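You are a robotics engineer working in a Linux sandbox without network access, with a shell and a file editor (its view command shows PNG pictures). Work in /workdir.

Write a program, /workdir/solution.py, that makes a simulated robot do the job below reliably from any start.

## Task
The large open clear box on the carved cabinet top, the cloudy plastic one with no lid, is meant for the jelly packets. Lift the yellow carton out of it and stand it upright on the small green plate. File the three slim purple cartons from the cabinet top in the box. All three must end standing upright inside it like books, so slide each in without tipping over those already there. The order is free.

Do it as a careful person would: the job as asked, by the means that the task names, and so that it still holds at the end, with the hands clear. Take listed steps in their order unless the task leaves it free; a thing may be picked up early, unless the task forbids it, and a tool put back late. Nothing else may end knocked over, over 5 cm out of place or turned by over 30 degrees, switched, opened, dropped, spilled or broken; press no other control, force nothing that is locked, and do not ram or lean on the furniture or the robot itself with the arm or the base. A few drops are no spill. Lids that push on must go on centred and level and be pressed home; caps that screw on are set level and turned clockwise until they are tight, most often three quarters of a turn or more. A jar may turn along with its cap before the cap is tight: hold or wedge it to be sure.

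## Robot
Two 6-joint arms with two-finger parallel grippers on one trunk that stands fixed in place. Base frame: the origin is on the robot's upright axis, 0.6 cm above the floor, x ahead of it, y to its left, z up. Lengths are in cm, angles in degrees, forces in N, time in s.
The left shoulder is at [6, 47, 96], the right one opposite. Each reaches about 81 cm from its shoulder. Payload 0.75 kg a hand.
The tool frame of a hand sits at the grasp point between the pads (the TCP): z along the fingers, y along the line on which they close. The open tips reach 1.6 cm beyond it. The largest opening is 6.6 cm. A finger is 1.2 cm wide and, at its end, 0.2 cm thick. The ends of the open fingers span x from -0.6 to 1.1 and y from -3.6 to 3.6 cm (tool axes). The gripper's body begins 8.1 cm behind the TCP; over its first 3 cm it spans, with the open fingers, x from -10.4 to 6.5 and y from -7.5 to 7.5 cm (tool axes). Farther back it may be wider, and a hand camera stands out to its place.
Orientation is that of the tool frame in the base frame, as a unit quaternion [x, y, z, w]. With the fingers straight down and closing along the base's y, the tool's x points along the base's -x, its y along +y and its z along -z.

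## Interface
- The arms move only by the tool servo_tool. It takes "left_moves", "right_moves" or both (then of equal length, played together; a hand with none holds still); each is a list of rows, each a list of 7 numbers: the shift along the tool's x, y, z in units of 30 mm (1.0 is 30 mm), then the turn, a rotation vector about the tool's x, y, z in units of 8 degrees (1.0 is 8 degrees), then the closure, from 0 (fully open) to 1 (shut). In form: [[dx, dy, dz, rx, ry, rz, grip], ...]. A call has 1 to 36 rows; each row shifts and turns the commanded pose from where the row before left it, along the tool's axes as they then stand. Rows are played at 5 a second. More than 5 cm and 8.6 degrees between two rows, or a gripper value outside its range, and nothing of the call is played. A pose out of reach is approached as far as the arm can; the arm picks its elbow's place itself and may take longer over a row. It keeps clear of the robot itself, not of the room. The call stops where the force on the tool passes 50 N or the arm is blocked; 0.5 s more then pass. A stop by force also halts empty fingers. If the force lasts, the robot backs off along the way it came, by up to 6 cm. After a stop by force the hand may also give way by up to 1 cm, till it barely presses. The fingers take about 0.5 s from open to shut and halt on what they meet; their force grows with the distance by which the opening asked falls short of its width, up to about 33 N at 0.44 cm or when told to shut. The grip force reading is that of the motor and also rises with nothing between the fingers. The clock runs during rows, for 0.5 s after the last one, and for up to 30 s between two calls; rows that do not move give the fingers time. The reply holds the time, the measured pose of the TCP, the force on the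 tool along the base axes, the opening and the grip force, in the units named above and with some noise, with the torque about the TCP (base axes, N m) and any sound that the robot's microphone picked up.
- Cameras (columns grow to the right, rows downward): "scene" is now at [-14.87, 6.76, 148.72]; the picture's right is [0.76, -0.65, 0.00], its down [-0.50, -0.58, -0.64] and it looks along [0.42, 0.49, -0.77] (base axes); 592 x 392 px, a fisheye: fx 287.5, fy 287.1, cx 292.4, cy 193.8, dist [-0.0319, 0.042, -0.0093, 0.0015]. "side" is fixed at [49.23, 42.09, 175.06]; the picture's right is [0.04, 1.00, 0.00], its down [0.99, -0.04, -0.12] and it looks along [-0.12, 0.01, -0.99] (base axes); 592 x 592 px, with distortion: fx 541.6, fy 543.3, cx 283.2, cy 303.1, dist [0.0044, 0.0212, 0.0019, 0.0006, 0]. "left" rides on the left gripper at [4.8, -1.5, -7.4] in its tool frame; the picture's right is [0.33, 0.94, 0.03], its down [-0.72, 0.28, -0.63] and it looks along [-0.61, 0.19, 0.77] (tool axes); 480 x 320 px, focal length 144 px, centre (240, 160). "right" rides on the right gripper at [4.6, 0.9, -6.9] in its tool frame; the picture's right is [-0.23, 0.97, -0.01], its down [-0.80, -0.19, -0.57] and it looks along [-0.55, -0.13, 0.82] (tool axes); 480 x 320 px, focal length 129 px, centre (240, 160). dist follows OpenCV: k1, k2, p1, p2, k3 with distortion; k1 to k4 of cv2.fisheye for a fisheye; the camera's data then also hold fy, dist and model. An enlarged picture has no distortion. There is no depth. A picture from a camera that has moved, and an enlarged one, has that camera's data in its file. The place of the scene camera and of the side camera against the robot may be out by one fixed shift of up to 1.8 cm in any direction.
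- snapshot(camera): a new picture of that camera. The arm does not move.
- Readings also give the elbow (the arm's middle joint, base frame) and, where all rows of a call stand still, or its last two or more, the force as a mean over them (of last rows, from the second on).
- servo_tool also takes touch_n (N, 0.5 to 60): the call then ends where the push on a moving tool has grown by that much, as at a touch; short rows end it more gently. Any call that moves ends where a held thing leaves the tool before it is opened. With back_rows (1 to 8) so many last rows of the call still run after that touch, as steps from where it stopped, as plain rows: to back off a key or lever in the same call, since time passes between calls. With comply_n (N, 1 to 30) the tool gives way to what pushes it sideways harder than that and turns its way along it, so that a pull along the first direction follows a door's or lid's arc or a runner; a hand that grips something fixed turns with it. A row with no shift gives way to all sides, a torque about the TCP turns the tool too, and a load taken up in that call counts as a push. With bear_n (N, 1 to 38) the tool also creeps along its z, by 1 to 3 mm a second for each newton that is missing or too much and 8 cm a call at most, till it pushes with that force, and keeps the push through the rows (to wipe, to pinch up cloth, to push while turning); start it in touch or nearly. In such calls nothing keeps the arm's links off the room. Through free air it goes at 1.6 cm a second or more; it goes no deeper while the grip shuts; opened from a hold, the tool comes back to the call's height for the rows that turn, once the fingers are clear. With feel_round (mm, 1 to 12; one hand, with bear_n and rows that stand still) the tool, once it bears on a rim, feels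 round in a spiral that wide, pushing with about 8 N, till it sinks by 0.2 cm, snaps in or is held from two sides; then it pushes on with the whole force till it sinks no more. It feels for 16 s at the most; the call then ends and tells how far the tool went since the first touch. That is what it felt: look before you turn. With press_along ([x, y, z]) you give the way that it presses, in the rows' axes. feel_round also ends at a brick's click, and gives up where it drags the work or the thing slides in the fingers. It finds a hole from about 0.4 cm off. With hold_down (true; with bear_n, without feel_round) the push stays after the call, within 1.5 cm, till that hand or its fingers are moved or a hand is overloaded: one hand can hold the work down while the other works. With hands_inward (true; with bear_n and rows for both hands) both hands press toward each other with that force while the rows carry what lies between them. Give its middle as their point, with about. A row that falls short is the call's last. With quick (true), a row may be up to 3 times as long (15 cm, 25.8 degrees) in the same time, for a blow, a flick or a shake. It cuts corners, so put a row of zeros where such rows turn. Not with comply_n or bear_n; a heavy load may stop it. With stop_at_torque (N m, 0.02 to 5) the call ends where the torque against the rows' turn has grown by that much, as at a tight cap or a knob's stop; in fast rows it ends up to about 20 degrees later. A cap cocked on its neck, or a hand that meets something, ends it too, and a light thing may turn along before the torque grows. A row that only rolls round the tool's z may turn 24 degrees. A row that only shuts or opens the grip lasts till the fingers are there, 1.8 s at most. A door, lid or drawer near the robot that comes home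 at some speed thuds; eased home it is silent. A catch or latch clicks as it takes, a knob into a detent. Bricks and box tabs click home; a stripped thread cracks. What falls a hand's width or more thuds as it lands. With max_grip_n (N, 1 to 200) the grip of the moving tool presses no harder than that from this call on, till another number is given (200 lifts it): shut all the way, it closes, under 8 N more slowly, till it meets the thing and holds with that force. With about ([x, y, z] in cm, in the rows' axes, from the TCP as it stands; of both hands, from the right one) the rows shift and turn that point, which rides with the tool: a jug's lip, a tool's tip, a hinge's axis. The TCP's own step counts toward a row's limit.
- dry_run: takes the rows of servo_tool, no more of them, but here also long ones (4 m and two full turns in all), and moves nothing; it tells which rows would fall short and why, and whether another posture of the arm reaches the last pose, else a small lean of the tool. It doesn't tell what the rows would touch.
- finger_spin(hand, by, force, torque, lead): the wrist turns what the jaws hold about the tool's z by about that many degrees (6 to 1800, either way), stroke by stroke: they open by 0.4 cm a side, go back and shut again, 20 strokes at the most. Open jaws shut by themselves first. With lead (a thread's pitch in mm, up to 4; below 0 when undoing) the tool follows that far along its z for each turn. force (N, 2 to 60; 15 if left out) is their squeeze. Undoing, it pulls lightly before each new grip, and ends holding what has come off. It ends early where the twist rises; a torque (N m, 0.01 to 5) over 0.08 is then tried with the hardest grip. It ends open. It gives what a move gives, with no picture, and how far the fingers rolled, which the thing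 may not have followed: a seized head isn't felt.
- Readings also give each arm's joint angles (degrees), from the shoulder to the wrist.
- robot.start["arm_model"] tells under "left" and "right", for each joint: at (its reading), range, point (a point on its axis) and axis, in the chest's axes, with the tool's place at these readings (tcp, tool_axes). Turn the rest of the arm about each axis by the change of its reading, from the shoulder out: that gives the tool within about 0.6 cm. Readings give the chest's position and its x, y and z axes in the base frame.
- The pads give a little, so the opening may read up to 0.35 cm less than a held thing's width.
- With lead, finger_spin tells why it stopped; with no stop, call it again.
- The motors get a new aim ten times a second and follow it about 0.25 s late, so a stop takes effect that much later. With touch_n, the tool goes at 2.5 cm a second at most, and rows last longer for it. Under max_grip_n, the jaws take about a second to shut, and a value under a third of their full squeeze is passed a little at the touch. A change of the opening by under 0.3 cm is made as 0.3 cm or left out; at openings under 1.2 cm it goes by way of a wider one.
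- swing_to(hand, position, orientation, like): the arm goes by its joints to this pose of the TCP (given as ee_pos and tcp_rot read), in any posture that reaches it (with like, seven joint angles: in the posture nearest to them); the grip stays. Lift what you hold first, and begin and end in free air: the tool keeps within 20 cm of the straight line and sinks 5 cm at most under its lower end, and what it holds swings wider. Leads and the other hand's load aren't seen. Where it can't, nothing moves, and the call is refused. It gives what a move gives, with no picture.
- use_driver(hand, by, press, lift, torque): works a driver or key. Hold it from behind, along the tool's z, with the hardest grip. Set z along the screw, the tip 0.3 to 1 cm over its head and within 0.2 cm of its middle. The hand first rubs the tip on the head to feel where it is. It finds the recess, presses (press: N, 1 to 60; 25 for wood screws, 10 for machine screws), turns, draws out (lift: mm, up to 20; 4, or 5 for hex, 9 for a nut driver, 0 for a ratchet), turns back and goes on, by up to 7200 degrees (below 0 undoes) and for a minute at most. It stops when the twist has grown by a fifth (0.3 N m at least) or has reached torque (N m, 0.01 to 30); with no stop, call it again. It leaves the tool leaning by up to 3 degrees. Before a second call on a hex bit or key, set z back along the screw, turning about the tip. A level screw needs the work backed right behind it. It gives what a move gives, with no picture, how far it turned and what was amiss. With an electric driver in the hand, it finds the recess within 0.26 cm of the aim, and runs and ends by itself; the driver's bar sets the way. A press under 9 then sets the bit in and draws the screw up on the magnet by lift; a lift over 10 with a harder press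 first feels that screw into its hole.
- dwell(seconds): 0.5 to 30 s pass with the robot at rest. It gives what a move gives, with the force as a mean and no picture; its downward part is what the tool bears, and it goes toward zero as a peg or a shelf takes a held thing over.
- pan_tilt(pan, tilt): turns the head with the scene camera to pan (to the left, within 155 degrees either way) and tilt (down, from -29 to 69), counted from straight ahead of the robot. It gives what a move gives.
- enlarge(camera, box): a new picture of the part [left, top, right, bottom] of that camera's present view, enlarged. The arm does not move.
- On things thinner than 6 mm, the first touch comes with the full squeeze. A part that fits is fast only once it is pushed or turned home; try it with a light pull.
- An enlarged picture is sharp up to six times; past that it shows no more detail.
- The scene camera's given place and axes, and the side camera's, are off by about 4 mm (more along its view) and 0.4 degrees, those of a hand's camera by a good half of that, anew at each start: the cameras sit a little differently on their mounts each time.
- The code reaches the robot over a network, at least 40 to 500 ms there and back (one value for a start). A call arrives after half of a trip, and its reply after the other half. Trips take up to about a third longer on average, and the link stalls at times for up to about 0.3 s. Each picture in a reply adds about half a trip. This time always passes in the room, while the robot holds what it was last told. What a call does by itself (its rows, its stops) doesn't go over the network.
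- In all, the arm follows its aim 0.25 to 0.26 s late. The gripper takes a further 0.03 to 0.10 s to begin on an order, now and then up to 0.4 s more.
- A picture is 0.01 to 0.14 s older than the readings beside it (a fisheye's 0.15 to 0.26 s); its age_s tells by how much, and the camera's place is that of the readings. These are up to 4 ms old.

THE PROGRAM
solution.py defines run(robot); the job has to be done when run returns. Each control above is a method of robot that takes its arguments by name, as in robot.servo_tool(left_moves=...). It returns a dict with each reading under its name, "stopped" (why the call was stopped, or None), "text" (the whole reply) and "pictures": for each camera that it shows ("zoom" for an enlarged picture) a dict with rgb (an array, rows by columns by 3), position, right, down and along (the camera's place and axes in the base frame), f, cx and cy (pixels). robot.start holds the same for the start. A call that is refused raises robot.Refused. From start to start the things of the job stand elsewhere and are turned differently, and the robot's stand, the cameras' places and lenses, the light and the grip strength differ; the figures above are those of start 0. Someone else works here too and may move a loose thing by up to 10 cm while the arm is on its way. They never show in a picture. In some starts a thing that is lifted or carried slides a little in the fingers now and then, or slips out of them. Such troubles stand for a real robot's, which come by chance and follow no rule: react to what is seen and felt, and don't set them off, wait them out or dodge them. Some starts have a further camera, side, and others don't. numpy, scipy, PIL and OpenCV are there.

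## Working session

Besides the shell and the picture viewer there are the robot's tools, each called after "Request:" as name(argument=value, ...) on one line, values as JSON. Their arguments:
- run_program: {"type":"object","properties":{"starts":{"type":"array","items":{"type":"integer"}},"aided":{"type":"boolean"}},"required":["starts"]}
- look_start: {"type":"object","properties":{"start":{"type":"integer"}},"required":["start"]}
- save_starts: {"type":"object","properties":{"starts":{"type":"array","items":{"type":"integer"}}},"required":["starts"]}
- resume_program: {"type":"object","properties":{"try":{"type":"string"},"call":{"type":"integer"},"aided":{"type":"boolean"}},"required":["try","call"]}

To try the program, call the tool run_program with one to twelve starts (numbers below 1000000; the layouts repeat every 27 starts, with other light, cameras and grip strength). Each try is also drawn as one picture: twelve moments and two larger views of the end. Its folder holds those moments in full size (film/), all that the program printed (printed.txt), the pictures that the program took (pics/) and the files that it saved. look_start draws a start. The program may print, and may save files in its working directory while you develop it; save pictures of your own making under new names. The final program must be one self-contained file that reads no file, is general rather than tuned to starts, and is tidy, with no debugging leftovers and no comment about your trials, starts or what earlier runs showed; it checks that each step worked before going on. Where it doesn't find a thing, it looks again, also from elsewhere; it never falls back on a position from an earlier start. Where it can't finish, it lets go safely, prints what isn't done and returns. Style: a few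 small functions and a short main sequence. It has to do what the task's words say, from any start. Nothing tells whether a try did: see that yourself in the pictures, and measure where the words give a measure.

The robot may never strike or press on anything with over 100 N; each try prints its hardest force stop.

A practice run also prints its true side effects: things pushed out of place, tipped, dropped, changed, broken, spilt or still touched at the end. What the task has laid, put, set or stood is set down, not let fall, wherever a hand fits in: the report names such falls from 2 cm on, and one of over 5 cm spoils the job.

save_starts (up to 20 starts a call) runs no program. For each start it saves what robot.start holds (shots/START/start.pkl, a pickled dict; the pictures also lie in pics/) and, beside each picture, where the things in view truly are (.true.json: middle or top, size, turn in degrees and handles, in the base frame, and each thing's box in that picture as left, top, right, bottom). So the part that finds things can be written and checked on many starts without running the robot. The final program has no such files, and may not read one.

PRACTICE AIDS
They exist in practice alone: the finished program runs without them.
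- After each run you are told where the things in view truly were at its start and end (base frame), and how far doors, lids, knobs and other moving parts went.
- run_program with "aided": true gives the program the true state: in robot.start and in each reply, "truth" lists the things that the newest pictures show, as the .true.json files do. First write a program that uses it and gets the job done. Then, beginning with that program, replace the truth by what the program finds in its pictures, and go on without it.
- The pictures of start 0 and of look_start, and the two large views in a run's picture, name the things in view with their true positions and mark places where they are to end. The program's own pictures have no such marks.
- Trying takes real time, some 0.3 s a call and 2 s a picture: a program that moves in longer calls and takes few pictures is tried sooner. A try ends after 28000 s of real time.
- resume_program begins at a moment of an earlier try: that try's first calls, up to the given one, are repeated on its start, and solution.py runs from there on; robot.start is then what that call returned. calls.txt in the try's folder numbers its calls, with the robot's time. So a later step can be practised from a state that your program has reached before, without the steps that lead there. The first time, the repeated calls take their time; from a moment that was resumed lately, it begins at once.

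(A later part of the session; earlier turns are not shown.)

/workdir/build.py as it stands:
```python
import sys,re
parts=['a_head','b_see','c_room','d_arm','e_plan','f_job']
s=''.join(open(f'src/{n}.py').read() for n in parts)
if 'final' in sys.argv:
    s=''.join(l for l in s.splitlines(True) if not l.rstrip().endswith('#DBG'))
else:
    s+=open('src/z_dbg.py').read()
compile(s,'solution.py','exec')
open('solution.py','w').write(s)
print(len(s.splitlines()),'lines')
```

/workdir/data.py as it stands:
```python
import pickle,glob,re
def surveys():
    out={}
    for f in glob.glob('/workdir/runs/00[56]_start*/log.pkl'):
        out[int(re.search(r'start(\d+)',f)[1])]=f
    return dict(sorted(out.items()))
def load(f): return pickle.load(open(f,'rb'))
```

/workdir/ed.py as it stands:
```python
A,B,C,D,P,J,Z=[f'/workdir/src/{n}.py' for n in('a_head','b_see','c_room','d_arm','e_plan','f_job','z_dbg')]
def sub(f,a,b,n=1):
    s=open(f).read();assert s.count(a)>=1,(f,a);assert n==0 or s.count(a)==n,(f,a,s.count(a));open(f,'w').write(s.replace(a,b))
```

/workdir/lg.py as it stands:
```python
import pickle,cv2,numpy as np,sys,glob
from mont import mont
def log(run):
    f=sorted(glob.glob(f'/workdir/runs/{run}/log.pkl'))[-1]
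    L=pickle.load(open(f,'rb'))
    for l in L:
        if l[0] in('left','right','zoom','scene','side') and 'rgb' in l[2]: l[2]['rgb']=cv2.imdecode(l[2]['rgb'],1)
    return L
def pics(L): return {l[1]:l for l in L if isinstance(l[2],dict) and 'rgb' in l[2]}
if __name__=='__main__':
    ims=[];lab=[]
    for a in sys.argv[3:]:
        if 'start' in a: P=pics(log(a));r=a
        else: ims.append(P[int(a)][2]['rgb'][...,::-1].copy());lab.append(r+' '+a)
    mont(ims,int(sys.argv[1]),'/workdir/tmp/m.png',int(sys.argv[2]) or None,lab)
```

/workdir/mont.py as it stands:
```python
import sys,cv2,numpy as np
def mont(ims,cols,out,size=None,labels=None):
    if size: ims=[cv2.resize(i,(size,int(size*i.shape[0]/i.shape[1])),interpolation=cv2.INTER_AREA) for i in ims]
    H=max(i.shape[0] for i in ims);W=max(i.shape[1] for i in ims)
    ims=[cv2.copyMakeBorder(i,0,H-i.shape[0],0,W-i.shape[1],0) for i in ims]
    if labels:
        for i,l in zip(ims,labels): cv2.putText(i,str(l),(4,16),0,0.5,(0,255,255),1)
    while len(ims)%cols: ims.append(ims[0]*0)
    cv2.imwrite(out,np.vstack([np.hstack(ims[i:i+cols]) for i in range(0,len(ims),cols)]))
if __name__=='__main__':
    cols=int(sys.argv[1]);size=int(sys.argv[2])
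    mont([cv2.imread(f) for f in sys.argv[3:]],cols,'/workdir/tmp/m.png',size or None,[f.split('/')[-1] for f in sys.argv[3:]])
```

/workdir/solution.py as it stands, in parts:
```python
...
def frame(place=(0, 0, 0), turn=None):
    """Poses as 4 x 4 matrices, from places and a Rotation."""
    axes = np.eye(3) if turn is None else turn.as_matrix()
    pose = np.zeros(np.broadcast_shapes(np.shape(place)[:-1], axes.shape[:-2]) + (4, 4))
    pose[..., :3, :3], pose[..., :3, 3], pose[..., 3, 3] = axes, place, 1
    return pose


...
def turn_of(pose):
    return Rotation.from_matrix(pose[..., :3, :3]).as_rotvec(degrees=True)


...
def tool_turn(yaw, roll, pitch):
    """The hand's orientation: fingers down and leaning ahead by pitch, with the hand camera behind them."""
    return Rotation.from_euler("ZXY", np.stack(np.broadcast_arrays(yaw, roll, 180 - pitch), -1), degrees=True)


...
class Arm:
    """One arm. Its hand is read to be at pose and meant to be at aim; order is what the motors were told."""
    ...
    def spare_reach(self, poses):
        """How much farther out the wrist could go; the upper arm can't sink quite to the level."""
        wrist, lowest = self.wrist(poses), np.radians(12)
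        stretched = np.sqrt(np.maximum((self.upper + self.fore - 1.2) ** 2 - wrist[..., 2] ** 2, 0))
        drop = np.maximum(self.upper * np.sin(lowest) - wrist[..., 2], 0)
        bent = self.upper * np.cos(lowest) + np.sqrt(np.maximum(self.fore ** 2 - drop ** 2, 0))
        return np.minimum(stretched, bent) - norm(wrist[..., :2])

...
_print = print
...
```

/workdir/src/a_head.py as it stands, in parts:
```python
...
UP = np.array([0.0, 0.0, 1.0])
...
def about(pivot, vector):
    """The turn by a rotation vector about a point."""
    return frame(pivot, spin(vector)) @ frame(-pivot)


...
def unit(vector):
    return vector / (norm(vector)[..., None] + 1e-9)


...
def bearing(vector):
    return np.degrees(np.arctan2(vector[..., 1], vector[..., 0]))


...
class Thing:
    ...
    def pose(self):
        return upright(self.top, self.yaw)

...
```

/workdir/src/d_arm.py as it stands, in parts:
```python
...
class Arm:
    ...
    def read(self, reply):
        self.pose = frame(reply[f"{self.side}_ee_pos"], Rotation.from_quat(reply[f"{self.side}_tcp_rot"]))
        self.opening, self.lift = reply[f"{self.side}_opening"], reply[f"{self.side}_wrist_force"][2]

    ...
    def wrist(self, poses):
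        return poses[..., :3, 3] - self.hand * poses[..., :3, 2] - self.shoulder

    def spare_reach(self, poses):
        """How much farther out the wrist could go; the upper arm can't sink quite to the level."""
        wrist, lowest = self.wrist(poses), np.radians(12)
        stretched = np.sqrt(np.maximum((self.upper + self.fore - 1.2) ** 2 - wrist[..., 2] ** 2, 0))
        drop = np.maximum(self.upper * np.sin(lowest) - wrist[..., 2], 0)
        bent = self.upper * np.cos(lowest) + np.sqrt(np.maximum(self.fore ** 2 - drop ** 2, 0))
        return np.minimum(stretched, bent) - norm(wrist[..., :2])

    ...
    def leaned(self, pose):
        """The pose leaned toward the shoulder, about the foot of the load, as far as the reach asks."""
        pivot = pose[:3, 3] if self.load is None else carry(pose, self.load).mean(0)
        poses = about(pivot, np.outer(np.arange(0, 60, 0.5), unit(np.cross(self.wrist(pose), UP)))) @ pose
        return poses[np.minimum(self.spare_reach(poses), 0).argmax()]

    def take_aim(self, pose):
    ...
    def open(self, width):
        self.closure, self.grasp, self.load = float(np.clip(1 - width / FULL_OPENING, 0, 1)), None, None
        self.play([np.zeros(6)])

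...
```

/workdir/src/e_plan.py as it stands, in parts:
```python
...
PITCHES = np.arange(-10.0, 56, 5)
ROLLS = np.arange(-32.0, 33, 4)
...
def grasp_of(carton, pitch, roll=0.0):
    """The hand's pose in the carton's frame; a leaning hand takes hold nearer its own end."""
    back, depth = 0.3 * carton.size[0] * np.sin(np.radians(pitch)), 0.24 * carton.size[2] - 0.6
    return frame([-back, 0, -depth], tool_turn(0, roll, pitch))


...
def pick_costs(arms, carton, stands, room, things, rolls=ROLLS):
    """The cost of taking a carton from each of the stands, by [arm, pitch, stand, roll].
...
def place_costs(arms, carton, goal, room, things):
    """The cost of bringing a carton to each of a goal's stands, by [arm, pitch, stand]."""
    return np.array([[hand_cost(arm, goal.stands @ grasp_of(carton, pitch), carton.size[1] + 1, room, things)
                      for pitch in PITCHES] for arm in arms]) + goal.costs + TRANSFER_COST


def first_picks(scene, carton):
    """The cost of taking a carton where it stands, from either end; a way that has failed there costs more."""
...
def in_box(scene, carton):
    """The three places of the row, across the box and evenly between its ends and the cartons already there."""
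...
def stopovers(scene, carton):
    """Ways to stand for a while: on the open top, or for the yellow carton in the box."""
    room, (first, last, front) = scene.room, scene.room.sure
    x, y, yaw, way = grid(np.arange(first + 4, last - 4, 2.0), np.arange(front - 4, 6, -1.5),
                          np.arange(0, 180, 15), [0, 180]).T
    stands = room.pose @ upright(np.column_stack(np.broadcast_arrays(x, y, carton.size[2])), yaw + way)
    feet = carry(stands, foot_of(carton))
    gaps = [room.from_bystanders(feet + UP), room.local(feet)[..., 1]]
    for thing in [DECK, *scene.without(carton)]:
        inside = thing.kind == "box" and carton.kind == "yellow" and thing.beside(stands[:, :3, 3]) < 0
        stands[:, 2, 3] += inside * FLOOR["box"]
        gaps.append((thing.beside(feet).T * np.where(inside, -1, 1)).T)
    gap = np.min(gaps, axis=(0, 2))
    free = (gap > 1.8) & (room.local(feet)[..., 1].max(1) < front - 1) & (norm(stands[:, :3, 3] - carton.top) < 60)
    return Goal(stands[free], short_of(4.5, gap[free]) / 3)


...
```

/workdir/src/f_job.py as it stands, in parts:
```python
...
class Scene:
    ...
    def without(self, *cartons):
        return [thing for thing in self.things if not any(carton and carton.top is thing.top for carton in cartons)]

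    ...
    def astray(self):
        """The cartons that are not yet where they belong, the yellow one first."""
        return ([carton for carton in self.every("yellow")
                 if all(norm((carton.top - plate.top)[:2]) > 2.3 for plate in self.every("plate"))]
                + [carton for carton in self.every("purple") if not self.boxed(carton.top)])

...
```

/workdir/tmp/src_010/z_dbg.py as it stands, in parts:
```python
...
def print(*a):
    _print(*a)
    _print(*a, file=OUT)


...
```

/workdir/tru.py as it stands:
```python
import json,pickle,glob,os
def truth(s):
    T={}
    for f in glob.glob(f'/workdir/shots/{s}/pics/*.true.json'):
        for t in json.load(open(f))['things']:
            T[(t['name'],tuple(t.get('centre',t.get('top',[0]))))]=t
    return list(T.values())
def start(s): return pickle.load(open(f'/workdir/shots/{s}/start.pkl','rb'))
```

```bash
cd /workdir && cat > e7.py <<'E'
import sys;sys.argv[1:]=['26']
exec(open('e5.py').read())
for t in sc.things: print(t.kind,t.top,round(t.yaw),t.size)
c=sc.astray()[0];pk=first_picks(sc,c);print(PITCHES);print(pk.min((2,3)))
fin=[place_costs(sc.arms,c,g,sc.room,sc.without(c,g.occupant)).min(2) for g in in_box(sc,c)];print(np.array(fin))
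st=stopovers(sc,c);o=sc.without(c);print(len(st.stands),sc.room.pose[:3,3],sc.room.sure,sc.arms[0].hand,sc.arms[0].upper,sc.arms[0].fore)
down=place_costs(sc.arms,c,st,sc.room,o);first=(down+pk.min((2,3))[...,None]).min((0,1))
up=pick_costs(sc.arms,c,st.stands,sc.room,o,ROLLS[::2]).min(-1)
print('left can put', st.stands[np.isfinite(first),1,3].min(), 'x min',st.stands[:,0,3].min())
r=up[1].min(0);print('right can take',st.stands[np.isfinite(r),1,3].max())
i=np.argsort(first+r)[:5];print(st.stands[i,:3,3],bearing(st.stands[i,:3,0]),first[i],r[i],PITCHES[up[1].argmin(0)[i]])
print(sorted(set(map(tuple,st.stands[abs(st.stands[:,1,3])<8,:2,3].round().astype(int).tolist()))))
E
python3 e7.py
```

```text
26 []  | yR p15 r0 B-60 c15.1 | yL p45 r8 P c7.3 | pR p0 r0 B+0 c0.3 | pR p15 r0 B+0 c0.6 | the purple carton or its place is out of reach 2.5s
purple [50.6  6.5 70.3] 53 [ 7.7  2.9 10.1]
purple [ 50.1 -16.1  70.8] -5 [ 7.7  2.9 10.1]
purple [ 50.6 -10.2  70.8] -5 [ 7.7  2.9 10.1]
yellow [55.8 27.1 75.8] 60 [10.6  3.9 14.7]
box [ 50.6 -10.2  70.8] 85 [20.9 14.8 10.6]
plate [55.8 27.1 61.6] 0 [15.3 15.3  1.4]
[-10.  -5.   0.   5.  10.  15.  20.  25.  30.  35.  40.  45.  50.  55.]
[[ 4.9  4.6  4.3  4.2  4.4  6.4  7.  10.8 16.4 31.1  inf  inf  inf  inf]
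 [ inf  inf  inf  inf  inf  inf  inf  inf  inf  inf  inf  inf  inf  inf]]
[[[ inf  inf  inf  inf  inf  inf  inf  inf  inf  inf  inf  inf  inf  inf]
  [ 7.7  6.4  6.   6.3  6.8  7.3  7.4  7.6  8.7 10.2 12.3 12.5 13.7 14.9]]

 [[ inf  inf  inf  inf  inf  inf  inf  inf  inf  inf  inf  inf  inf  inf]
  [ 7.9  8.6  inf  6.6  6.1  6.2  6.2  6.3  6.5  7.   7.7  8.8 10.  11.3]]

 [[ inf  inf  inf  inf  inf  inf  inf  inf  inf  inf  inf  inf  inf  inf]
  [ inf  inf  inf  inf  inf  inf 11.6  8.6  9.3  9.6 11.1 10.5 12.8 13.7]]]
3950 [ 71.  -11.1  60.2] (np.float64(-33.994572154182784), np.float64(44.24804611914861), np.float64(27.741962557619022)) 19.972428495303216 30.583323887373652 29.995087931193
left can put 4.372536499216565 x min 44.57021687926813
right can take -12.247083645197463
[[ 44.6 -38.8  70.3]
 [ 44.6 -38.8  70.3]
 [ 44.6 -38.8  70.3]
 [ 44.6 -38.8  70.3]
 [ 44.6 -38.8  70.3]] [  84.7  -95.3   99.7  -80.3 -110.3] [inf inf inf inf inf] [0.4 1.  0.6 0.7 1.4] [  0.  -5.   0.   0. -10.]
[(49, 7), (50, 5), (50, 7), (52, 5), (52, 7), (53, 5), (53, 7), (55, 5), (55, 7), (56, 4), (56, 6), (58, 4), (58, 6), (59, 4), (59, 6), (60, 2), (61, 4), (61, 6), (61, 8), (62, 2), (62, 4), (62, 6), (62, 8), (63, -6), (63, -4), (63, -2), (63, 0), (63, 2), (64, -6), (64, -4), (64, -2), (64, 4), (64, 6), (64, 8), (65, 0), (65, 2), (65, 4), (65, 6), (65, 8)]
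```

```bash
cd /workdir && python3 build.py && cat >> solution.py <<'E'


def run(robot):
    arm = Arm(robot, "right")
    for z in (-20, -16, -12, -6, 0, 8):
        res = []
        base = frame([0, 0, 0], tool_turn(45, 0, 45))
        def pose(h):
            p = base.copy(); p[:3, 3] = arm.shoulder + [h * .7071, h * .7071, z] + arm.hand * p[:3, 2]; return p
        h0 = 40 + arm.spare_reach(pose(40))
        for d in np.arange(0, 3.1, 0.25):
            m = np.linalg.inv(arm.pose) @ pose(h0 + d)
            r = robot.dry_run(right_moves=[[*map(float, m[:3, 3] / 3), *map(float, turn_of(m) / 8), 0.0]])
            if "short" in r["text"]:
                _print(z, round(h0, 1), "fails at", d, r["text"][:200] if z == -16 else ""); break
        else: _print(z, h0, "all ok", r["text"][:100])
E
```

```text
1286 lines
```

Request:
run_program(starts=[26], aided=true)

```text
start 26: the program ran to its end; ended at 9 s after 31 calls; force stops 0; side effects: none; picture: runs/011_start26/film.png
truly, at the start (base frame, cm): dried mango box middle [50.5, -10.2, 68.0], turned 175.0 degrees; small plate middle [55.8, 26.6, 61.1], turned 67.0 degrees; jelly powder box middle [50.6, 6.3, 65.3], turned 54.0 degrees; food box top [50.5, -10.2, 60.6], turned -95.0 degrees; jelly powder box middle [58.5, -39.0, 65.3], turned 75.0 degrees; jelly powder box middle [47.5, -38.7, 65.3], turned -122.0 degrees; food box middle [50.5, -10.2, 65.6], turned -95.0 degrees; vase middle [45.0, -58.8, 69.5], turned 179.0 degrees
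truly, at the end (base frame, cm): dried mango box middle [50.5, -10.2, 68.0], turned 175.0 degrees; small plate middle [55.8, 26.6, 61.1], turned 67.0 degrees; jelly powder box middle [50.6, 6.3, 65.3], turned 54.0 degrees; food box top [50.5, -10.2, 60.6], turned -95.0 degrees; jelly powder box middle [58.5, -39.0, 65.3], turned 75.0 degrees; jelly powder box middle [47.5, -38.7, 65.3], turned -122.0 degrees; food box middle [50.5, -10.2, 65.6], turned -95.0 degrees; vase middle [45.0, -58.8, 69.5], turned 179.0 degrees
-20 44.2 fails at 0.0 
-16 49.9 fails at 0.0 right hand would fall short: row 1 (row 1: the arm can't take that pose from this posture; short by 3.1 cm and 5.0 degrees; another posture of the arm reaches the last pose)
-12 53.6 fails at 2.25 
-6 57.2 fails at 1.5 
0 59.2 fails at 1.0 
8 58.8 fails at 1.5
```

```bash
cd /workdir && python3 - <<'E'
from ed import *
sub(D,'np.radians(12)','np.radians(10)')
sub(D,'''        poses = about(pivot, np.outer(np.arange(0, 60, 0.5), unit(np.cross(self.wrist(pose), UP)))) @ pose
        return poses[np.minimum(self.spare_reach(poses), 0).argmax()]
''','''        leans = np.arange(0, 60, 0.5)
        poses = about(pivot, np.outer(leans, unit(np.cross(self.wrist(pose), UP)))) @ pose
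        return poses[(np.minimum(self.spare_reach(poses), 0) - 0.04 * leans).argmax()]
''')
sub(P,'''    back, depth = 0.3 * carton.size[0] * np.sin(np.radians(pitch)), 0.24 * carton.size[2] - 0.6
''','''    back, depth = carton.size[0] * pitch / 180, (0.24 * carton.size[2] - 0.55) * np.cos(np.radians(pitch)) ** 0.5
''')
sub(P,'free = (gap > 1.8)','free = (gap > 1.5)');sub(P,'last - 4, 2.0), np.arange(front - 4, 6, -1.5)','last - 4, 1.5), np.arange(front - 3.5, 6, -1.5)')
E
python3 e7.py | grep -v inf; python3 e5.py 1 2 5 7 8 9 10 12 13 14 17 21 22 25
```

```text
26 []  | yR p15 r0 B-60 c11.1 | yL p35 r0 P c2.6 | pR p0 r0 B+0 c0.3 | pR p10 r0 B+0 c0.6 | pR p45 r-8 B+0 c19.7 3.8s
purple [49.8 -4.2 70.8] -5 [ 7.7  2.9 10.1]
purple [ 50.1 -16.1  70.8] -5 [ 7.7  2.9 10.1]
purple [ 50.6 -10.2  70.8] -5 [ 7.7  2.9 10.1]
yellow [55.8 27.1 75.8] -80 [10.6  3.9 14.7]
box [ 50.6 -10.2  70.8] 85 [20.9 14.8 10.6]
plate [55.8 27.1 61.6] 0 [15.3 15.3  1.4]
1 []  | yL p25 r-4 P c1.6 | pR p30 r0 B+0 c1.3 | pL p15 r0 B+0 c1.5 | pR p10 r-8 B+0 c4.9 8.3s
2 []  | yL p20 r0 P c0.2 | pL p5 r-4 B+0 c2.0 | pL p40 r0 B+0 c2.8 | pR p40 r0 B+0 c6.2 3.1s
5 []  | yL p25 r0 P c0.4 | pL p10 r0 B-0 c0.4 | pR p30 r0 B-0 c3.7 | pR p45 r0 B+4 c7.9 10.3s
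7 []  | yL p15 r0 P c0.5 | pL p15 r4 B+4 c2.9 | pR p30 r0 B+0 c4.7 | pL p25 r-4 B+0 c4.4 | pR p30 r0 B+0 c4.3 5.5s
8 []  | yL p-5 r0 P c2.1 | pR p25 r8 B+0 c4.7 | pL p15 r-4 B+0 c4.7 | pR p10 r0 R(32,-3) c6.5 | pL p20 r0 B+0 c0.4 12.2s
9 []  | yL p35 r-4 P c2.6 | pR p10 r0 B+0 c0.2 | pR p15 r0 B+0 c0.2 | pL p20 r0 B+0 c1.0 7.3s
10 []  | yL p40 r-8 P c4.7 | pR p25 r0 B+0 c0.7 | pR p15 r4 B+0 c1.6 | pL p30 r0 B+4 c3.4 5.5s
12 []  | yR p25 r0 R(50,2) c8.6 | yL p20 r0 P c0.2 | pR p15 r0 B+0 c0.1 | pR p10 r0 B+0 c0.4 | pR p0 r0 B+0 c0.7 2.7s
13 []  | yL p10 r0 P c0.0 | pL p-10 r-4 B+0 c1.6 | pR p10 r0 R(50,-12) c11.4 | pL p40 r0 B+0 c3.3 | pR p10 r24 R(50,-12) c24.1 | pL p40 r0 B+0 c4.9 4.8s
14 []  | yL p35 r-4 P c2.6 | pR p10 r0 B+0 c0.1 | pR p5 r0 B+0 c0.6 | pL p20 r-12 B+0 c4.9 2.8s
17 []  | yL p10 r0 P c0.0 | pL p10 r0 B+0 c0.4 | pL p30 r8 B+0 c5.8 | pR p5 r0 R(44,-7) c7.0 | pL p20 r0 B+0 c0.6 6.2s
21 []  | yL p10 r0 P c0.0 | pL p-5 r0 B+0 c1.0 | pR p20 r0 R(48,-1) c6.5 | pL p15 r4 B+0 c1.2 | pR p25 r0 R(48,-1) c6.7 | pL p20 r0 B+0 c0.3 4.1s
22 []  | yL p20 r0 P c0.5 | pL p10 r-4 B+0 c2.0 | pR p15 r-4 R(47,-0) c7.7 | pL p25 r0 B+0 c0.6 | pR p10 r0 R(49,-8) c13.3 | pL p40 r0 B-4 c6.6 9.5s
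25 []  | yR p30 r0 B-75 c11.1 | yL p40 r4 P c2.6 | pR p20 r0 B+0 c0.2 | pR p10 r0 B+0 c0.5 | pL p40 r4 B+0 c7.8 1.9sTraceback (most recent call last):
  File "/workdir/e7.py", line 4, in <module>
    c=sc.astray()[0];pk=first_picks(sc,c);print(PITCHES);print(pk.min((2,3)))
      ~~~~~~~~~~~^^^
IndexError: list index out of range
```

```bash
cd /workdir && python3 build.py
```

```text
1287 lines
```

Request:
run_program(starts=[8,9,13,17,26,16], aided=true)

```text
start 8: the program ran to its end; ended at 288 s after 165 calls; force stops 0; side effects: none; picture: runs/012_start8/film.png
truly, at the start (base frame, cm): dried mango box middle [46.1, 6.2, 66.2], turned -173.0 degrees; small plate middle [32.9, 33.7, 59.6], turned 36.0 degrees; jelly powder box middle [41.7, 19.9, 63.6], turned -170.0 degrees; food box top [46.1, 6.2, 59.0], turned -83.0 degrees; jelly powder box middle [50.7, -23.9, 63.6], turned -140.0 degrees; jelly powder box middle [35.1, -13.6, 63.6], turned 29.0 degrees; food box middle [46.1, 6.2, 63.9], turned -83.0 degrees; vase middle [49.5, -43.4, 67.7], turned -168.0 degrees; beaker middle [41.6, -53.9, 63.2], turned -33.0 degrees
truly, at the end (base frame, cm): dried mango box middle [33.4, 33.4, 66.9], turned -29.0 degrees; small plate middle [33.4, 33.3, 59.6], turned 39.0 degrees; jelly powder box middle [44.2, 12.9, 64.0], turned -173.0 degrees; jelly powder box middle [46.0, 1.0, 64.0], turned -165.0 degrees; jelly powder box middle [45.7, 6.8, 64.0], turned -170.0 degrees
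truly, parts that move: carved cabinet left door turns from 0 (shut) to 100 (open) degrees: 0 at the start, 0 to 0 on the way, 0 at the end; carved cabinet right door turns from 0 (shut) to 100 (open) degrees: 0 at the start, 0 to 0 on the way, 0 at the end

start 9: the program ran to its end; ended at 191 s after 131 calls; force stops 0; side effects: none; picture: runs/012_start9/film.png
truly, at the start (base frame, cm): dried mango box middle [50.8, -4.5, 73.7], turned 178.0 degrees; small plate middle [58.0, 30.8, 66.2], turned 166.0 degrees; jelly powder box middle [51.4, 17.7, 70.8], turned -157.0 degrees; food box top [50.8, -4.5, 65.6], turned -92.0 degrees; jelly powder box middle [54.9, -37.4, 70.8], turned 47.0 degrees; jelly powder box middle [57.6, -22.6, 70.8], turned -116.0 degrees; food box middle [50.8, -4.5, 71.1], turned -92.0 degrees; kitchen roll middle [61.8, -56.4, 75.4], turned 131.0 degrees; vase middle [45.5, -60.6, 75.4], turned -165.0 degrees; sesame jar middle [47.8, 51.7, 69.8], turned -134.0 degrees
truly, at the end (base frame, cm): dried mango box middle [57.7, 30.7, 74.5], turned 150.0 degrees; small plate middle [58.0, 30.8, 66.2], turned 166.0 degrees; jelly powder box middle [51.9, 2.0, 71.2], turned 179.0 degrees; food box top [50.9, -3.9, 65.6], turned -92.0 degrees; jelly powder box middle [51.2, -10.2, 71.2], turned -2.0 degrees; jelly powder box middle [51.9, -4.1, 71.2], turned -175.0 degrees
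truly, parts that move: carved cabinet right door turns from 0 (shut) to 100 (open) degrees: 0 at the start, 0 to 0 on the way, 0 at the end; carved cabinet left door turns from 0 (shut) to 100 (open) degrees: 0 at the start, 0 to 0 on the way, 0 at the end

start 13: the program ran to its end; ended at 369 s after 204 calls; force stops 0; side effects: food box was pushed out of place; picture: runs/012_start13/film.png
truly, at the start (base frame, cm): dried mango box middle [51.5, 12.2, 81.5], turned -176.0 degrees; small plate middle [53.5, 44.3, 73.3], turned -65.0 degrees; jelly powder box middle [54.0, 29.1, 78.3], turned 20.0 degrees; jelly powder box middle [55.6, -25.9, 78.3], turned 23.0 degrees; jelly powder box middle [59.6, -6.9, 78.3], turned 136.0 degrees; food box middle [51.5, 12.2, 78.6], turned -86.0 degrees
truly, at the end (base frame, cm): dried mango box middle [53.8, 44.6, 82.4], turned -179.0 degrees; small plate middle [53.7, 44.5, 73.3], turned -66.0 degrees; jelly powder box middle [56.0, 16.0, 78.8], turned 3.0 degrees; food box top [56.1, 9.6, 72.7], turned -87.0 degrees; jelly powder box middle [57.0, 9.7, 78.8], turned -177.0 degrees; jelly powder box middle [63.7, -5.8, 78.3], turned 132.0 degrees
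truly, parts that move: carved cabinet left door turns from 0 (shut) to 100 (open) degrees: 0 at the start, 0 to 0 on the way, 0 at the end; carved cabinet right door turns from 0 (shut) to 100 (open) degrees: 0 at the start, 0 to 0 on the way, 0 at the end
Trying again: the right hand doesn't hold the purple carton
Trying again: the right hand doesn't hold the purple carton
Trying again: the right hand doesn't hold the purple carton
Trying again: the fingers don't get round the purple carton
Trying again: the fingers don't get round the purple carton
Trying again: the right hand doesn't hold the purple carton
Trying again: the right hand doesn't hold the purple carton
Trying again: the purple carton or its place is out of reach
Trying again: the purple carton or its place is out of reach
Trying again: the purple carton or its place is out of reach
Not done: a jelly is not in its place

start 17: the program ran to its end; ended at 226 s after 160 calls; force stops 0; side effects: none; picture: runs/012_start17/film.png
truly, at the start (base frame, cm): dried mango box middle [47.8, 13.4, 75.3], turned 180.0 degrees; small plate middle [48.6, 43.7, 67.8], turned 170.0 degrees; jelly powder box middle [44.0, 30.6, 72.4], turned 163.0 degrees; food box top [47.8, 13.4, 67.2], turned -90.0 degrees; jelly powder box middle [50.8, -27.1, 72.4], turned 168.0 degrees; jelly powder box middle [47.7, -5.6, 72.4], turned 79.0 degrees; food box middle [47.8, 13.4, 72.7], turned -90.0 degrees; sesame oil bottle middle [64.3, -17.8, 78.4], turned -56.0 degrees
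truly, at the end (base frame, cm): dried mango box middle [48.5, 43.5, 76.1], turned 169.0 degrees; small plate middle [48.5, 43.6, 67.8], turned 170.0 degrees; jelly powder box middle [47.6, 19.0, 72.8], turned 179.0 degrees; jelly powder box middle [47.6, 5.9, 72.8], turned -1.0 degrees; jelly powder box middle [47.7, 12.3, 72.8], turned 179.0 degrees
truly, parts that move: carved cabinet left door turns from 0 (shut) to 100 (open) degrees: 0 at the start, 0 to 0 on the way, 0 at the end; carved cabinet right door turns from 0 (shut) to 100 (open) degrees: 0 at the start, 0 to 0 on the way, 0 at the end

start 26: the program ran to its end; ended at 269 s after 161 calls; force stops 0; side effects: none; picture: runs/012_start26/film.png
truly, at the start (base frame, cm): dried mango box middle [50.5, -10.2, 68.0], turned 175.0 degrees; small plate middle [55.8, 26.6, 61.1], turned 67.0 degrees; jelly powder box middle [50.6, 6.3, 65.3], turned 54.0 degrees; food box top [50.5, -10.2, 60.6], turned -95.0 degrees; jelly powder box middle [58.5, -39.0, 65.3], turned 75.0 degrees; jelly powder box middle [47.5, -38.7, 65.3], turned -122.0 degrees; food box middle [50.5, -10.2, 65.6], turned -95.0 degrees; vase middle [45.0, -58.8, 69.5], turned 179.0 degrees
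truly, at the end (base frame, cm): dried mango box middle [56.1, 26.6, 68.7], turned -81.0 degrees; small plate middle [56.1, 26.6, 61.1], turned 67.0 degrees; jelly powder box middle [50.6, -2.8, 65.7], turned 4.0 degrees; food box top [50.3, -9.8, 60.6], turned -98.0 degrees; jelly powder box middle [51.3, -9.0, 65.7], turned 0.0 degrees; jelly powder box middle [50.7, -13.8, 65.7], turned 174.0 degrees
truly, parts that move: carved cabinet left door turns from 0 (shut) to 100 (open) degrees: 0 at the start, 0 to 0 on the way, 0 at the end; carved cabinet right door turns from 0 (shut) to 100 (open) degrees: 0 at the start, 0 to 0 on the way, 0 at the end

start 16: the program ran to its end; ended at 317 s after 131 calls; force stops 0; side effects: none; picture: runs/012_start16/film.png
truly, at the start (base frame, cm): dried mango box middle [38.7, 52.6, 75.5], turned -134.0 degrees; small plate middle [8.4, 72.2, 67.9], turned 134.0 degrees; jelly powder box middle [25.6, 59.0, 72.5], turned 43.0 degrees; jelly powder box middle [66.4, 29.6, 72.5], turned 176.0 degrees; jelly powder box middle [50.8, 40.5, 72.5], turned -42.0 degrees; food box middle [38.7, 52.6, 72.9], turned -44.0 degrees
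truly, at the end (base frame, cm): dried mango box middle [8.4, 72.5, 76.5], turned -91.0 degrees; small plate middle [8.4, 72.5, 67.9], turned 134.0 degrees; jelly powder box middle [25.6, 59.0, 72.5], turned 43.0 degrees; food box top [38.7, 52.6, 67.3], turned -44.0 degrees; jelly powder box middle [66.4, 29.6, 72.5], turned 176.0 degrees; jelly powder box middle [50.8, 40.5, 72.5], turned -42.0 degrees
Trying again: the yellow carton doesn't stand where it should
Trying again: the yellow carton doesn't stand where it should
Trying again: the yellow carton doesn't stand where it should
Trying again: the yellow carton doesn't stand where it should
Trying again: the yellow carton doesn't stand where it should
Trying again: the yellow carton doesn't stand where it should
Trying again: the yellow carton doesn't stand where it should
Trying again: the yellow carton doesn't stand where it should
Trying again: the yellow carton doesn't stand where it should
Trying again: the yellow carton doesn't stand where it should
Trying again: the yellow carton doesn't stand where it should
Trying again: the yellow carton doesn't stand where it should
Trying again: the yellow carton doesn't stand where it should
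Not done: a dried mango is not to be seen standing
Not done: a jelly is not in its place
Not done: a jelly is not in its place
Not done: a jelly is not in its place
```

```bash
cd /workdir && sed -i 's/\bNAMES\b/TRUE_NAMES/g' src/z_dbg.py && python3 sm.py 012 | cut -c1-330 | grep -v "^ yL p.* c[0-9]* !!" | head -60; grep "SCENE\|TRANSFER\|ROUND" runs/012_start16/dbg.txt | cut -c1-330 | sed -n 3,9p
```

```text
== 012_start8 #38 plate[0.7, -0.6, 3.0] #80 d box[-0.6, -1.0, 4.0] #108 d box[-0.3, 0.8, -1.0]
 S#12 q1.4 z-1.8 g0.94 1.2 S#14 q1.6 z-0.1 g1.0 0.1
 yL p-10 r0 c8 S#18 q1.9 z0.2 S#22 q2.0 z0.2 H3.0/-11 H3.0/-10 H2.7/-10 hang#31 t4/4 con0.2 #38 tilt1 foot59.6 S#42 q1.9 z0.1
 pR p20 r0 c8 S#46 q1.6 z0.5 S#48 q1.9 z0.1 H1.9/20 H2.1/20 H1.7/23 hang#57 t3/3 <#67 right hand out of reach, approached as far as the arm can: r> <#68 right hand out of reach, approached as far as the arm can: r> <#70 right hand out of reach, approached as far as the arm can: r> <#71 right hand out of reach, approached as far 
 pL p10 r0 c8 S#84 q1.9 z-0.0 S#86 q1.7 z0.1 H0.9/13 H1.9/11 H2.6/6 hang#95 t5/6 con0.8 #104 tilt0 foot59.0 S#108 q1.5 z0.3
 pR p10 r0 c13 S#112 q1.6 z-0.1 S#114 q1.8 z0.1 H1.9/12 H1.2/12 H2.1/11 hang#123 t4/4 con0.3 #130 tilt0 foot58.7 S#134 q1.6 z2.2
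 pL p15 r0 c6 S#138 q1.8 z0.4 S#140 q1.9 z0.4 H2.0/14 H2.0/14 H2.1/13 hang#149 t6/6 con0.3 #159 tilt1 foot59.0 S#163 q1.6 z0.3
== 012_start9 #129 d box[0.1, 0.6, 0.0]
 S#12 q1.7 z1.0 g1.02 1.3 S#14 q1.6 z-0.3 g1.02 1.4
 yL p30 r-8 c8 S#18 q1.7 z0.0 S#20 q1.9 z0.2 H3.3/32 H3.2/32 H3.1/32 hang#29 t2/3 con0.6 #35 tilt2 foot66.2 S#39 q1.5 z-0.7
 pR p10 r0 c6 S#43 q2.0 z-0.4 S#45 q1.8 z-0.4 H2.4/10 H2.4/10 H2.4/11 hang#55 t2/2 con0.3 #65 tilt0 foot65.6 S#69 q1.8 z-0.4
 pR p20 r0 c6 S#73 q1.9 z-0.5 S#75 q1.8 z-0.4 H2.1/20 H2.1/20 H2.2/20 hang#84 t1/2 con0.4 #96 tilt0 foot65.6 S#100 q1.8 z-0.1
 pL p20 r0 c7 S#104 q1.8 z0.1 S#106 q1.7 z0.5 H2.0/20 H2.1/20 H2.1/19 hang#115 t3/3 con0.2 #125 tilt1 foot65.6 S#129 q1.9 z0.0
== 012_start13 #173 d box[0.9, -1.4, 1.0] #182 d box[3.4, -2.2, -5.0]
 S#12 q1.6 z1.3 g1.07 0.8 S#14 q1.6 z-0.2 g1.0 1.0
 yL p10 r0 c6 S#18 q1.9 z-0.1 S#20 q1.9 z-0.0 H3.8/11 H4.2/10 H4.2/10 hang#29 t4/4 con0.7 #35 tilt1 foot73.5 S#39 q1.7 z0.2
 pL p-5 r-4 c7 S#43 q1.8 z0.4 S#45 q1.7 z0.3 H1.9/-4 H1.8/-7 H1.8/-7 hang#54 t1/1 con-0.1 #64 tilt0 foot72.7 S#68 q1.9 z-0.2
 pR p10 r0 c18 S#72 q1.9 z-0.1 S#75 q2.0 z0.2 H1.7/11 H1.7/11 H1.7/11 hang#84 t3/3 con-0.1 #91 tilt0 foot72.3 S#95 q1.8 z0.3
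 pL p40 r0 c10 S#99 q1.9 z0.3 S#101 q2.0 z0.2 H1.9/41 H1.9/40 H1.9/39 hang#110 t2/2 con0.3 #121 tilt0 foot72.7 S#125 q1.9 z0.6
 pR p15 r24 c30 S#129 q1.8 z-0.4 S#131 q1.8 z-0.5 !!Trying again: the right hand doesn't hold the purple carton
 pR p15 r24 c31 S#140 q1.9 z-0.6 S#142 q1.8 z-0.6 !!Trying again: the right hand doesn't hold the purple carton
 pR p10 r28 c36 S#151 q1.9 z-0.4 S#155 q1.8 z-0.6 !!Trying again: the right hand doesn't hold the purple carton
 pL p55 r-4 c28 S#164 q1.4 z-0.0 S#167 q1.4 z-0.1 !!Trying again: the fingers don't get round the purple carton
 pL p50 r0 c30 S#173 q1.4 z0.1 S#176 q1.4 z-0.0 !!Trying again: the fingers don't get round the purple carton
 pR p15 r28 c42 S#182 q1.9 z-0.4 S#184 q1.9 z-0.6 !!Trying again: the right hand doesn't hold the purple carton
 pR p15 r32 c52 S#193 q1.9 z-0.5 S#195 q2.0 z-0.5 !!Trying again: the right hand doesn't hold the purple carton !!Trying again: the purple carton or its place is out of reach !!Trying again: the purple carton or its place is out of reach !!Trying again: the purple carton or its place is out of reach !!Not done: a jelly is not in
== 012_start16 #35 plate[0.0, 0.7, 0.0]
 S#12 q1.7 z-1.0 g0.98 1.2 S#14 q1.8 z-0.5 g1.0 0.1
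 yL p10 r0 c6 S#18 q1.9 z-0.2 S#20 q1.9 z-0.2 H3.5/10 H-0.8/10 H-0.8/10 hang#29 t1/1 CH24 con0.6 #35 tilt1 foot68.1 S#39 q1.8 z-0.4 !!ROUND 43 [ 0.47 -1.25  0.  ] [('purple', array([24.9 , 60.65, 77.85]), np.float64(1.92)), ('purple', array([65.83, 30.5 , 77.85]), np.float64(1.84)), 
== 012_start17
 S#12 q1.6 z-0.2 g1.04 1.4 S#14 q1.8 z-0.5 g1.0 1.0
 yL p10 r0 c6 S#18 q1.9 z-0.5 S#20 q1.9 z-0.3 H3.6/10 H3.6/11 H3.6/11 hang#29 t4/4 con0.6 #35 tilt1 foot68.0 S#39 q1.9 z0.0
 pL p10 r0 c6 S#43 q1.8 z-0.1 S#46 q1.8 z-0.1 H2.2/10 H2.3/10 H1.6/10 hang#55 t5/5 con0.4 #66 tilt1 foot67.2 S#70 q1.8 z-0.0
 pL p25 r12 c13 S#74 q1.5 z0.3 S#78 q1.6 z0.5 H2.3/25 H2.3/25 H2.1/25(q0.48) hang#88 t3/4 con-0.1 #98 tilt0 foot67.2 S#102 q1.9 z-0.5
 pR p5 r0 c14 S#106 q1.4 z-0.7 S#108 q1.9 z-0.3 H2.4/5 H2.4/5 H2.4/5 hang#118 t3/3 con-0.0 #125 tilt0 foot66.8 S#129 q1.8 z-0.2
 pL p20 r0 c8 S#133 q1.9 z0.2 S#136 q1.9 z0.2 H2.5/21 H2.6/20 H2.6/20 hang#145 t7/7 con0.4 #154 tilt0 foot67.2 S#158 q1.6 z-0.5
== 012_start26
 S#12 q1.6 z-2.3 g0.93 1.9 S#14 q1.7 z0.0 g1.0 1.0
 yR p15 r0 c18 S#18 q1.8 z0.0 S#20 q1.8 z0.1 H2.9/15 H2.8/16 H2.2/17 hang#29 t5/6 con-0.2 #40 tilt0 foot60.6 S#44 q1.9 z0.6
 yL p35 r0 c8 S#48 q1.7 z-0.4 S#50 q1.7 z-0.4 H2.9/34 H2.5/37 H1.9/43 hang#59 t5/5 con0.8 #65 tilt1 foot61.3 S#69 q1.9 z-0.3
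 pR p0 r0 c6 S#73 q1.8 z0.1 S#75 q1.9 z0.2 H1.9/0 H1.9/0 H1.9/0 hang#84 t7/6 con-0.1 #95 tilt2 foot60.6 S#99 q1.8 z0.3
 pR p15 r0 c7 S#103 q1.9 z0.2 S#106 q2.0 z0.3 H1.9/17 H2.0/17 H1.7/18 hang#115 t4/4 con0.1 #125 tilt0 foot60.6 S#129 q1.9 z0.1
 pR p45 r-12 c26 S#133 q1.5 z0.1 S#136 q1.2 z0.1 H1.6/45(q0.0) H1.8/45 H1.8/46 hang#145 t1/3 CH8 con0.2 #155 tilt2 foot60.7 S#159 q1.9 z-0.3
TRANSFER yellow [38.66 52.67 83.3 ] 45.08 left 10.0 0.0 to [ 7.93 72.54 83.75] 90.0 6.05
SCENE #41 pur [66.7 29.8 77.8] -3 q1.96 E[ 0.3  0.2 -0.3] 1 | pur [51.  40.5 77.8] 138 q1.86 E[ 0.2  0.  -0.3] -0 | pur [25.3 59.1 77.8] 44 q1.77 E[-0.3  0.1 -0.3] 1 | box [38.8 52.8 78.5] 136 q1.59 | pla [ 7.9 72.5 68.1] 0 q1.13 E[-0.5  0.  -0.8] 46
ROUND 43 [ 0.47 -1.25  0.  ] [('purple', array([24.9 , 60.65, 77.85]), np.float64(1.92)), ('purple', array([65.83, 30.5 , 77.85]), np.float64(1.84)), ('purple', array([50.58, 41.42, 77.85]), np.float64(1.72)), ('yellow', array([ 4.43, 78.14, 83.02]), np.float64(0.93)), ('box', array([38.44, 54.02, 78.45]), np.float64(1.64)), ('p
TRANSFER yellow [ 4.89 76.89 83.02] 103.2 left 10.0 0.0 to [ 7.93 72.54 83.92] 90.0 33.52
SCENE #48 pur [66.7 29.8 77.8] -3 q1.97 E[ 0.3  0.2 -0.3] 1 | pur [51.1 40.5 77.8] 139 q1.84 E[ 0.3  0.  -0.3] 1 | pur [25.3 59.1 77.8] 44 q1.83 E[-0.3  0.1 -0.3] 1 | box [38.8 52.8 78.5] 136 q1.57 | pla [ 7.9 72.5 68.1] 0 q1.13 E[-0.5  0.  -0.8] 46
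ROUND 50 [ 0.43 -1.16  0.  ] [('purple', array([24.92, 60.64, 77.85]), np.float64(1.94)), ('purple', array([65.82, 30.51, 77.85]), np.float64(1.81)), ('purple', array([50.63, 41.39, 77.85]), np.float64(1.67)), ('yellow', array([ 4.53, 78.13, 83.02]), np.float64(0.92)), ('box', array([38.51, 53.96, 78.45]), np.float64(1.66)), ('p
TRANSFER yellow [ 4.96 76.97 83.02] 102.53 left 0.0 0.0 to [ 7.93 72.54 83.92] 90.0 33.74
```

```bash
cd /workdir && grep -A12 "SIGHT #131" runs/012_start13/dbg.txt | cut -c1-200 | head -8; grep -A4 "SIGHT #142\|SIGHT #155" runs/012_start13/dbg.txt | cut -c1-200; grep "mv #\(6[4-9]\|7[0-9]\) " runs/012_start8/dbg.txt | cut -c1-250;  python3 - <<'E'
from lg import *
for l in log('012_start8'):
    if l[0]=='servo_tool' and l[1] in (55,60,64,66,67,68,72): print(l[1],l[2]['right_ee_pos'],l[2]['right_joint angles'])
E
python3 lg.py 3 600 012_start13 131 133 012_start16 41 43 012_start8 90 94
```

```text
  SIGHT #131 [59.94 -7.56 83.83] -43.03 off [ 0.92 -2.47  0.48] q 1.84 E [ 0.34 -0.66 -0.52] 0.97 size [ 8.5  3.2 12.1]
  mv #132 r 5 [59.29 -7.14 81.35] lag [-0.17  0.21  0.05] F [-26.7, -21.9, 3.1] 6.61 213.6 
  LOOK #133 carton [59.6, -6.9, 78.3] rel [0.06 0.39 3.  ] yaw 0.01 tilt 0 foot [72.3, 84.4] hand [-44.  21.  14.]
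  mv #134 r 2 [59.4  -7.06 81.48] lag [-0.06  0.29  0.18] F [-18.0, -15.1, 3.6] 4.41 215.9 
  mv #135 r 1 [59.37 -7.04 81.47] lag [-0.09  0.31  0.17] F [-2.1, -1.8, -0.2] 6.57 217.8 
  mv #136 r 8 [59.52 -7.22 90.95] lag [0.06 0.13 0.65] F [-0.1, -0.5, -8.0] 6.57 220.2 
Trying again: the right hand doesn't hold the purple carton
  mv #137 r 20 [ 31.89 -47.61 121.88] lag [-0.14 -0.62 -0.13] F [1.8, 0.7, -9.8] 6.57 224.9 
  SIGHT #142 [60.42 -7.22 83.79] -44.01 off [ 1.12 -2.38  0.05] q 1.84 E [ 0.32 -0.72 -0.56] 0.99 size [ 8.5  3.2 12.1]
  mv #143 r 5 [59.99 -6.44 81.63] lag [-0.03  0.46  0.23] F [-28.7, -22.8, 2.2] 6.57 238.0 
  LOOK #144 carton [60.1, -6.5, 78.3] rel [0.12 0.03 2.72] yaw -0.72 tilt 0 foot [72.3, 84.4] hand [-44.  22.  14.]
  mv #145 r 2 [60.15 -6.42 81.63] lag [0.13 0.48 0.23] F [4.8, 4.8, 4.2] 4.48 240.4 
  mv #146 r 1 [60.13 -6.37 81.62] lag [0.11 0.53 0.22] F [-12.3, -10.5, -1.0] 6.61 241.9 
--
  SIGHT #155 [60.86 -6.56 83.77] -44.57 off [ 0.49 -0.18  0.92] q 1.8 E [ 0.16 -0.56 -0.58] 0.43 size [ 8.5  3.2 12.1]
  mv #156 r 6 [60.21 -6.11 81.05] lag [-0.34  0.21  0.08] F [-24.3, -19.9, 3.7] 6.61 264.4 
  LOOK #157 carton [60.7, -6.0, 78.3] rel [0.27 0.42 3.3 ] yaw 0.12 tilt 0 foot [72.3, 84.4] hand [-45.  27.  10.]
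  mv #158 r 2 [60.47 -5.99 81.36] lag [-0.08  0.33  0.39] F [-7.0, -4.9, 5.7] 4.6 266.3 
  mv #159 r 1 [60.46 -5.96 81.38] lag [-0.09  0.36  0.41] F [-2.6, -1.9, 0.6] 6.61 267.9 
  mv #64 r 2 [45.27  0.4  68.17] lag [ 0.03 -0.08  0.16] F [-15.5, -22.6, 9.0] 2.8 117.3 
  mv #65 r 2 [45.24  0.38 67.44] lag [ 0.   -0.1   0.13] F [-15.5, -22.4, 9.6] 2.8 118.4 
  mv #66 r 2 [45.5   0.67 67.41] lag [0.26 0.19 0.8 ] F [-13.7, -20.2, 12.8] 2.8 119.5 
  mv #67 r 2 [45.58  0.72 67.39] lag [0.34 0.24 1.48] F [-10.6, -14.4, 13.2] 2.8 120.4  right hand out of reach, approached as far as the arm can: row 1 (row 1: joint 2 at its end (1 is at the shoulder); short by 0.4 cm and 0.0 degrees)
  mv #68 r 2 [45.66  0.81 67.4 ] lag [0.08 0.09 0.71] F [-3.5, -4.0, 10.0] 2.8 121.3  right hand out of reach, approached as far as the arm can: row 1 (row 1: joint 2 at its end (1 is at the shoulder); short by 0.4 cm and 0.0 degrees)
  mv #69 r 2 [45.82  0.96 67.4 ] lag [0.16 0.15 0.7 ] F [8.4, 13.7, 9.0] 2.8 122.5 
  mv #70 r 2 [45.82  0.96 67.4 ] lag [0.16 0.15 1.4 ] F [7.7, 12.3, 9.2] 2.8 123.4  right hand out of reach, approached as far as the arm can: row 1 (row 1: joint 2 at its end (1 is at the shoulder); short by 0.9 cm and 0.0 degrees)
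  mv #71 r 2 [45.84  1.07 67.34] lag [0.02 0.11 0.64] F [10.7, 16.6, 9.7] 2.8 124.3  right hand out of reach, approached as far as the arm can: row 1 (row 1: joint 2 at its end (1 is at the shoulder); short by 0.5 cm and 0.0 degrees)
  mv #72 r 2 [45.84  1.08 67.33] lag [0.   0.01 0.69] F [11.5, 18.7, 10.7] 2.8 125.2  right hand out of reach, approached as far as the arm can: row 1 (row 1: joint 2 at its end (1 is at the shoulder); short by 0.5 cm and 0.0 degrees)
  mv #73 r 2 [45.85  1.05 67.31] lag [ 0.01 -0.03  0.68] F [11.1, 18.1, 11.0] 2.8 126.1  right hand out of reach, approached as far as the arm can: row 1 (row 1: joint 2 at its end (1 is at the shoulder); short by 0.5 cm and 0.0 degrees)
  mv #74 r 2 [45.85  1.07 67.3 ] lag [-0.    0.02  0.69] F [11.4, 17.2, 12.7] 2.8 127.0  right hand out of reach, approached as far as the arm can: row 1 (row 1: joint 2 at its end (1 is at the shoulder); short by 0.5 cm and 0.0 degrees)
  mv #75 r 2 [45.85  1.06 67.29] lag [-0.   -0.01  0.69] F [9.4, 17.1, 15.6] 2.83 128.2 
  mv #77 r 2 [45.87  1.05 67.29] lag [ 0.02 -0.02  0.27] F [1.1, 2.1, 15.9] 2.83 129.6 
  mv #78 r 1 [45.21  0.13 65.43] lag [-0.64 -0.94 -1.59] F [3.2, 4.4, 6.7] 4.31 130.8 
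  mv #79 r 8 [45.06  0.03 73.85] lag [-0.79 -1.04 -2.17] F [15.2, 22.2, -9.9] 4.31 133.1 
55 [45.28, -1.61, 81.5] [53.9, 51.1, 0.0, 58.2, -17.0, 58.7, 54.9]
60 [45.25, 0.56, 73.77] [55.5, 61.0, 0.0, 54.9, -20.9, 50.0, 58.5]
64 [45.27, 0.4, 68.17] [55.5, 67.8, 0.0, 52.7, -22.6, 45.5, 60.9]
66 [45.5, 0.67, 67.41] [55.5, 69.4, 0.0, 50.9, -23.0, 45.1, 61.1]
67 [45.58, 0.72, 67.39] [55.5, 69.5, 0.0, 51.0, -23.2, 44.7, 61.3]
68 [45.66, 0.81, 67.4] [55.5, 69.5, 0.0, 51.0, -23.4, 44.2, 61.5]
72 [45.84, 1.08, 67.33] [55.5, 69.4, 0.0, 51.8, -24.6, 42.2, 62.7]
```

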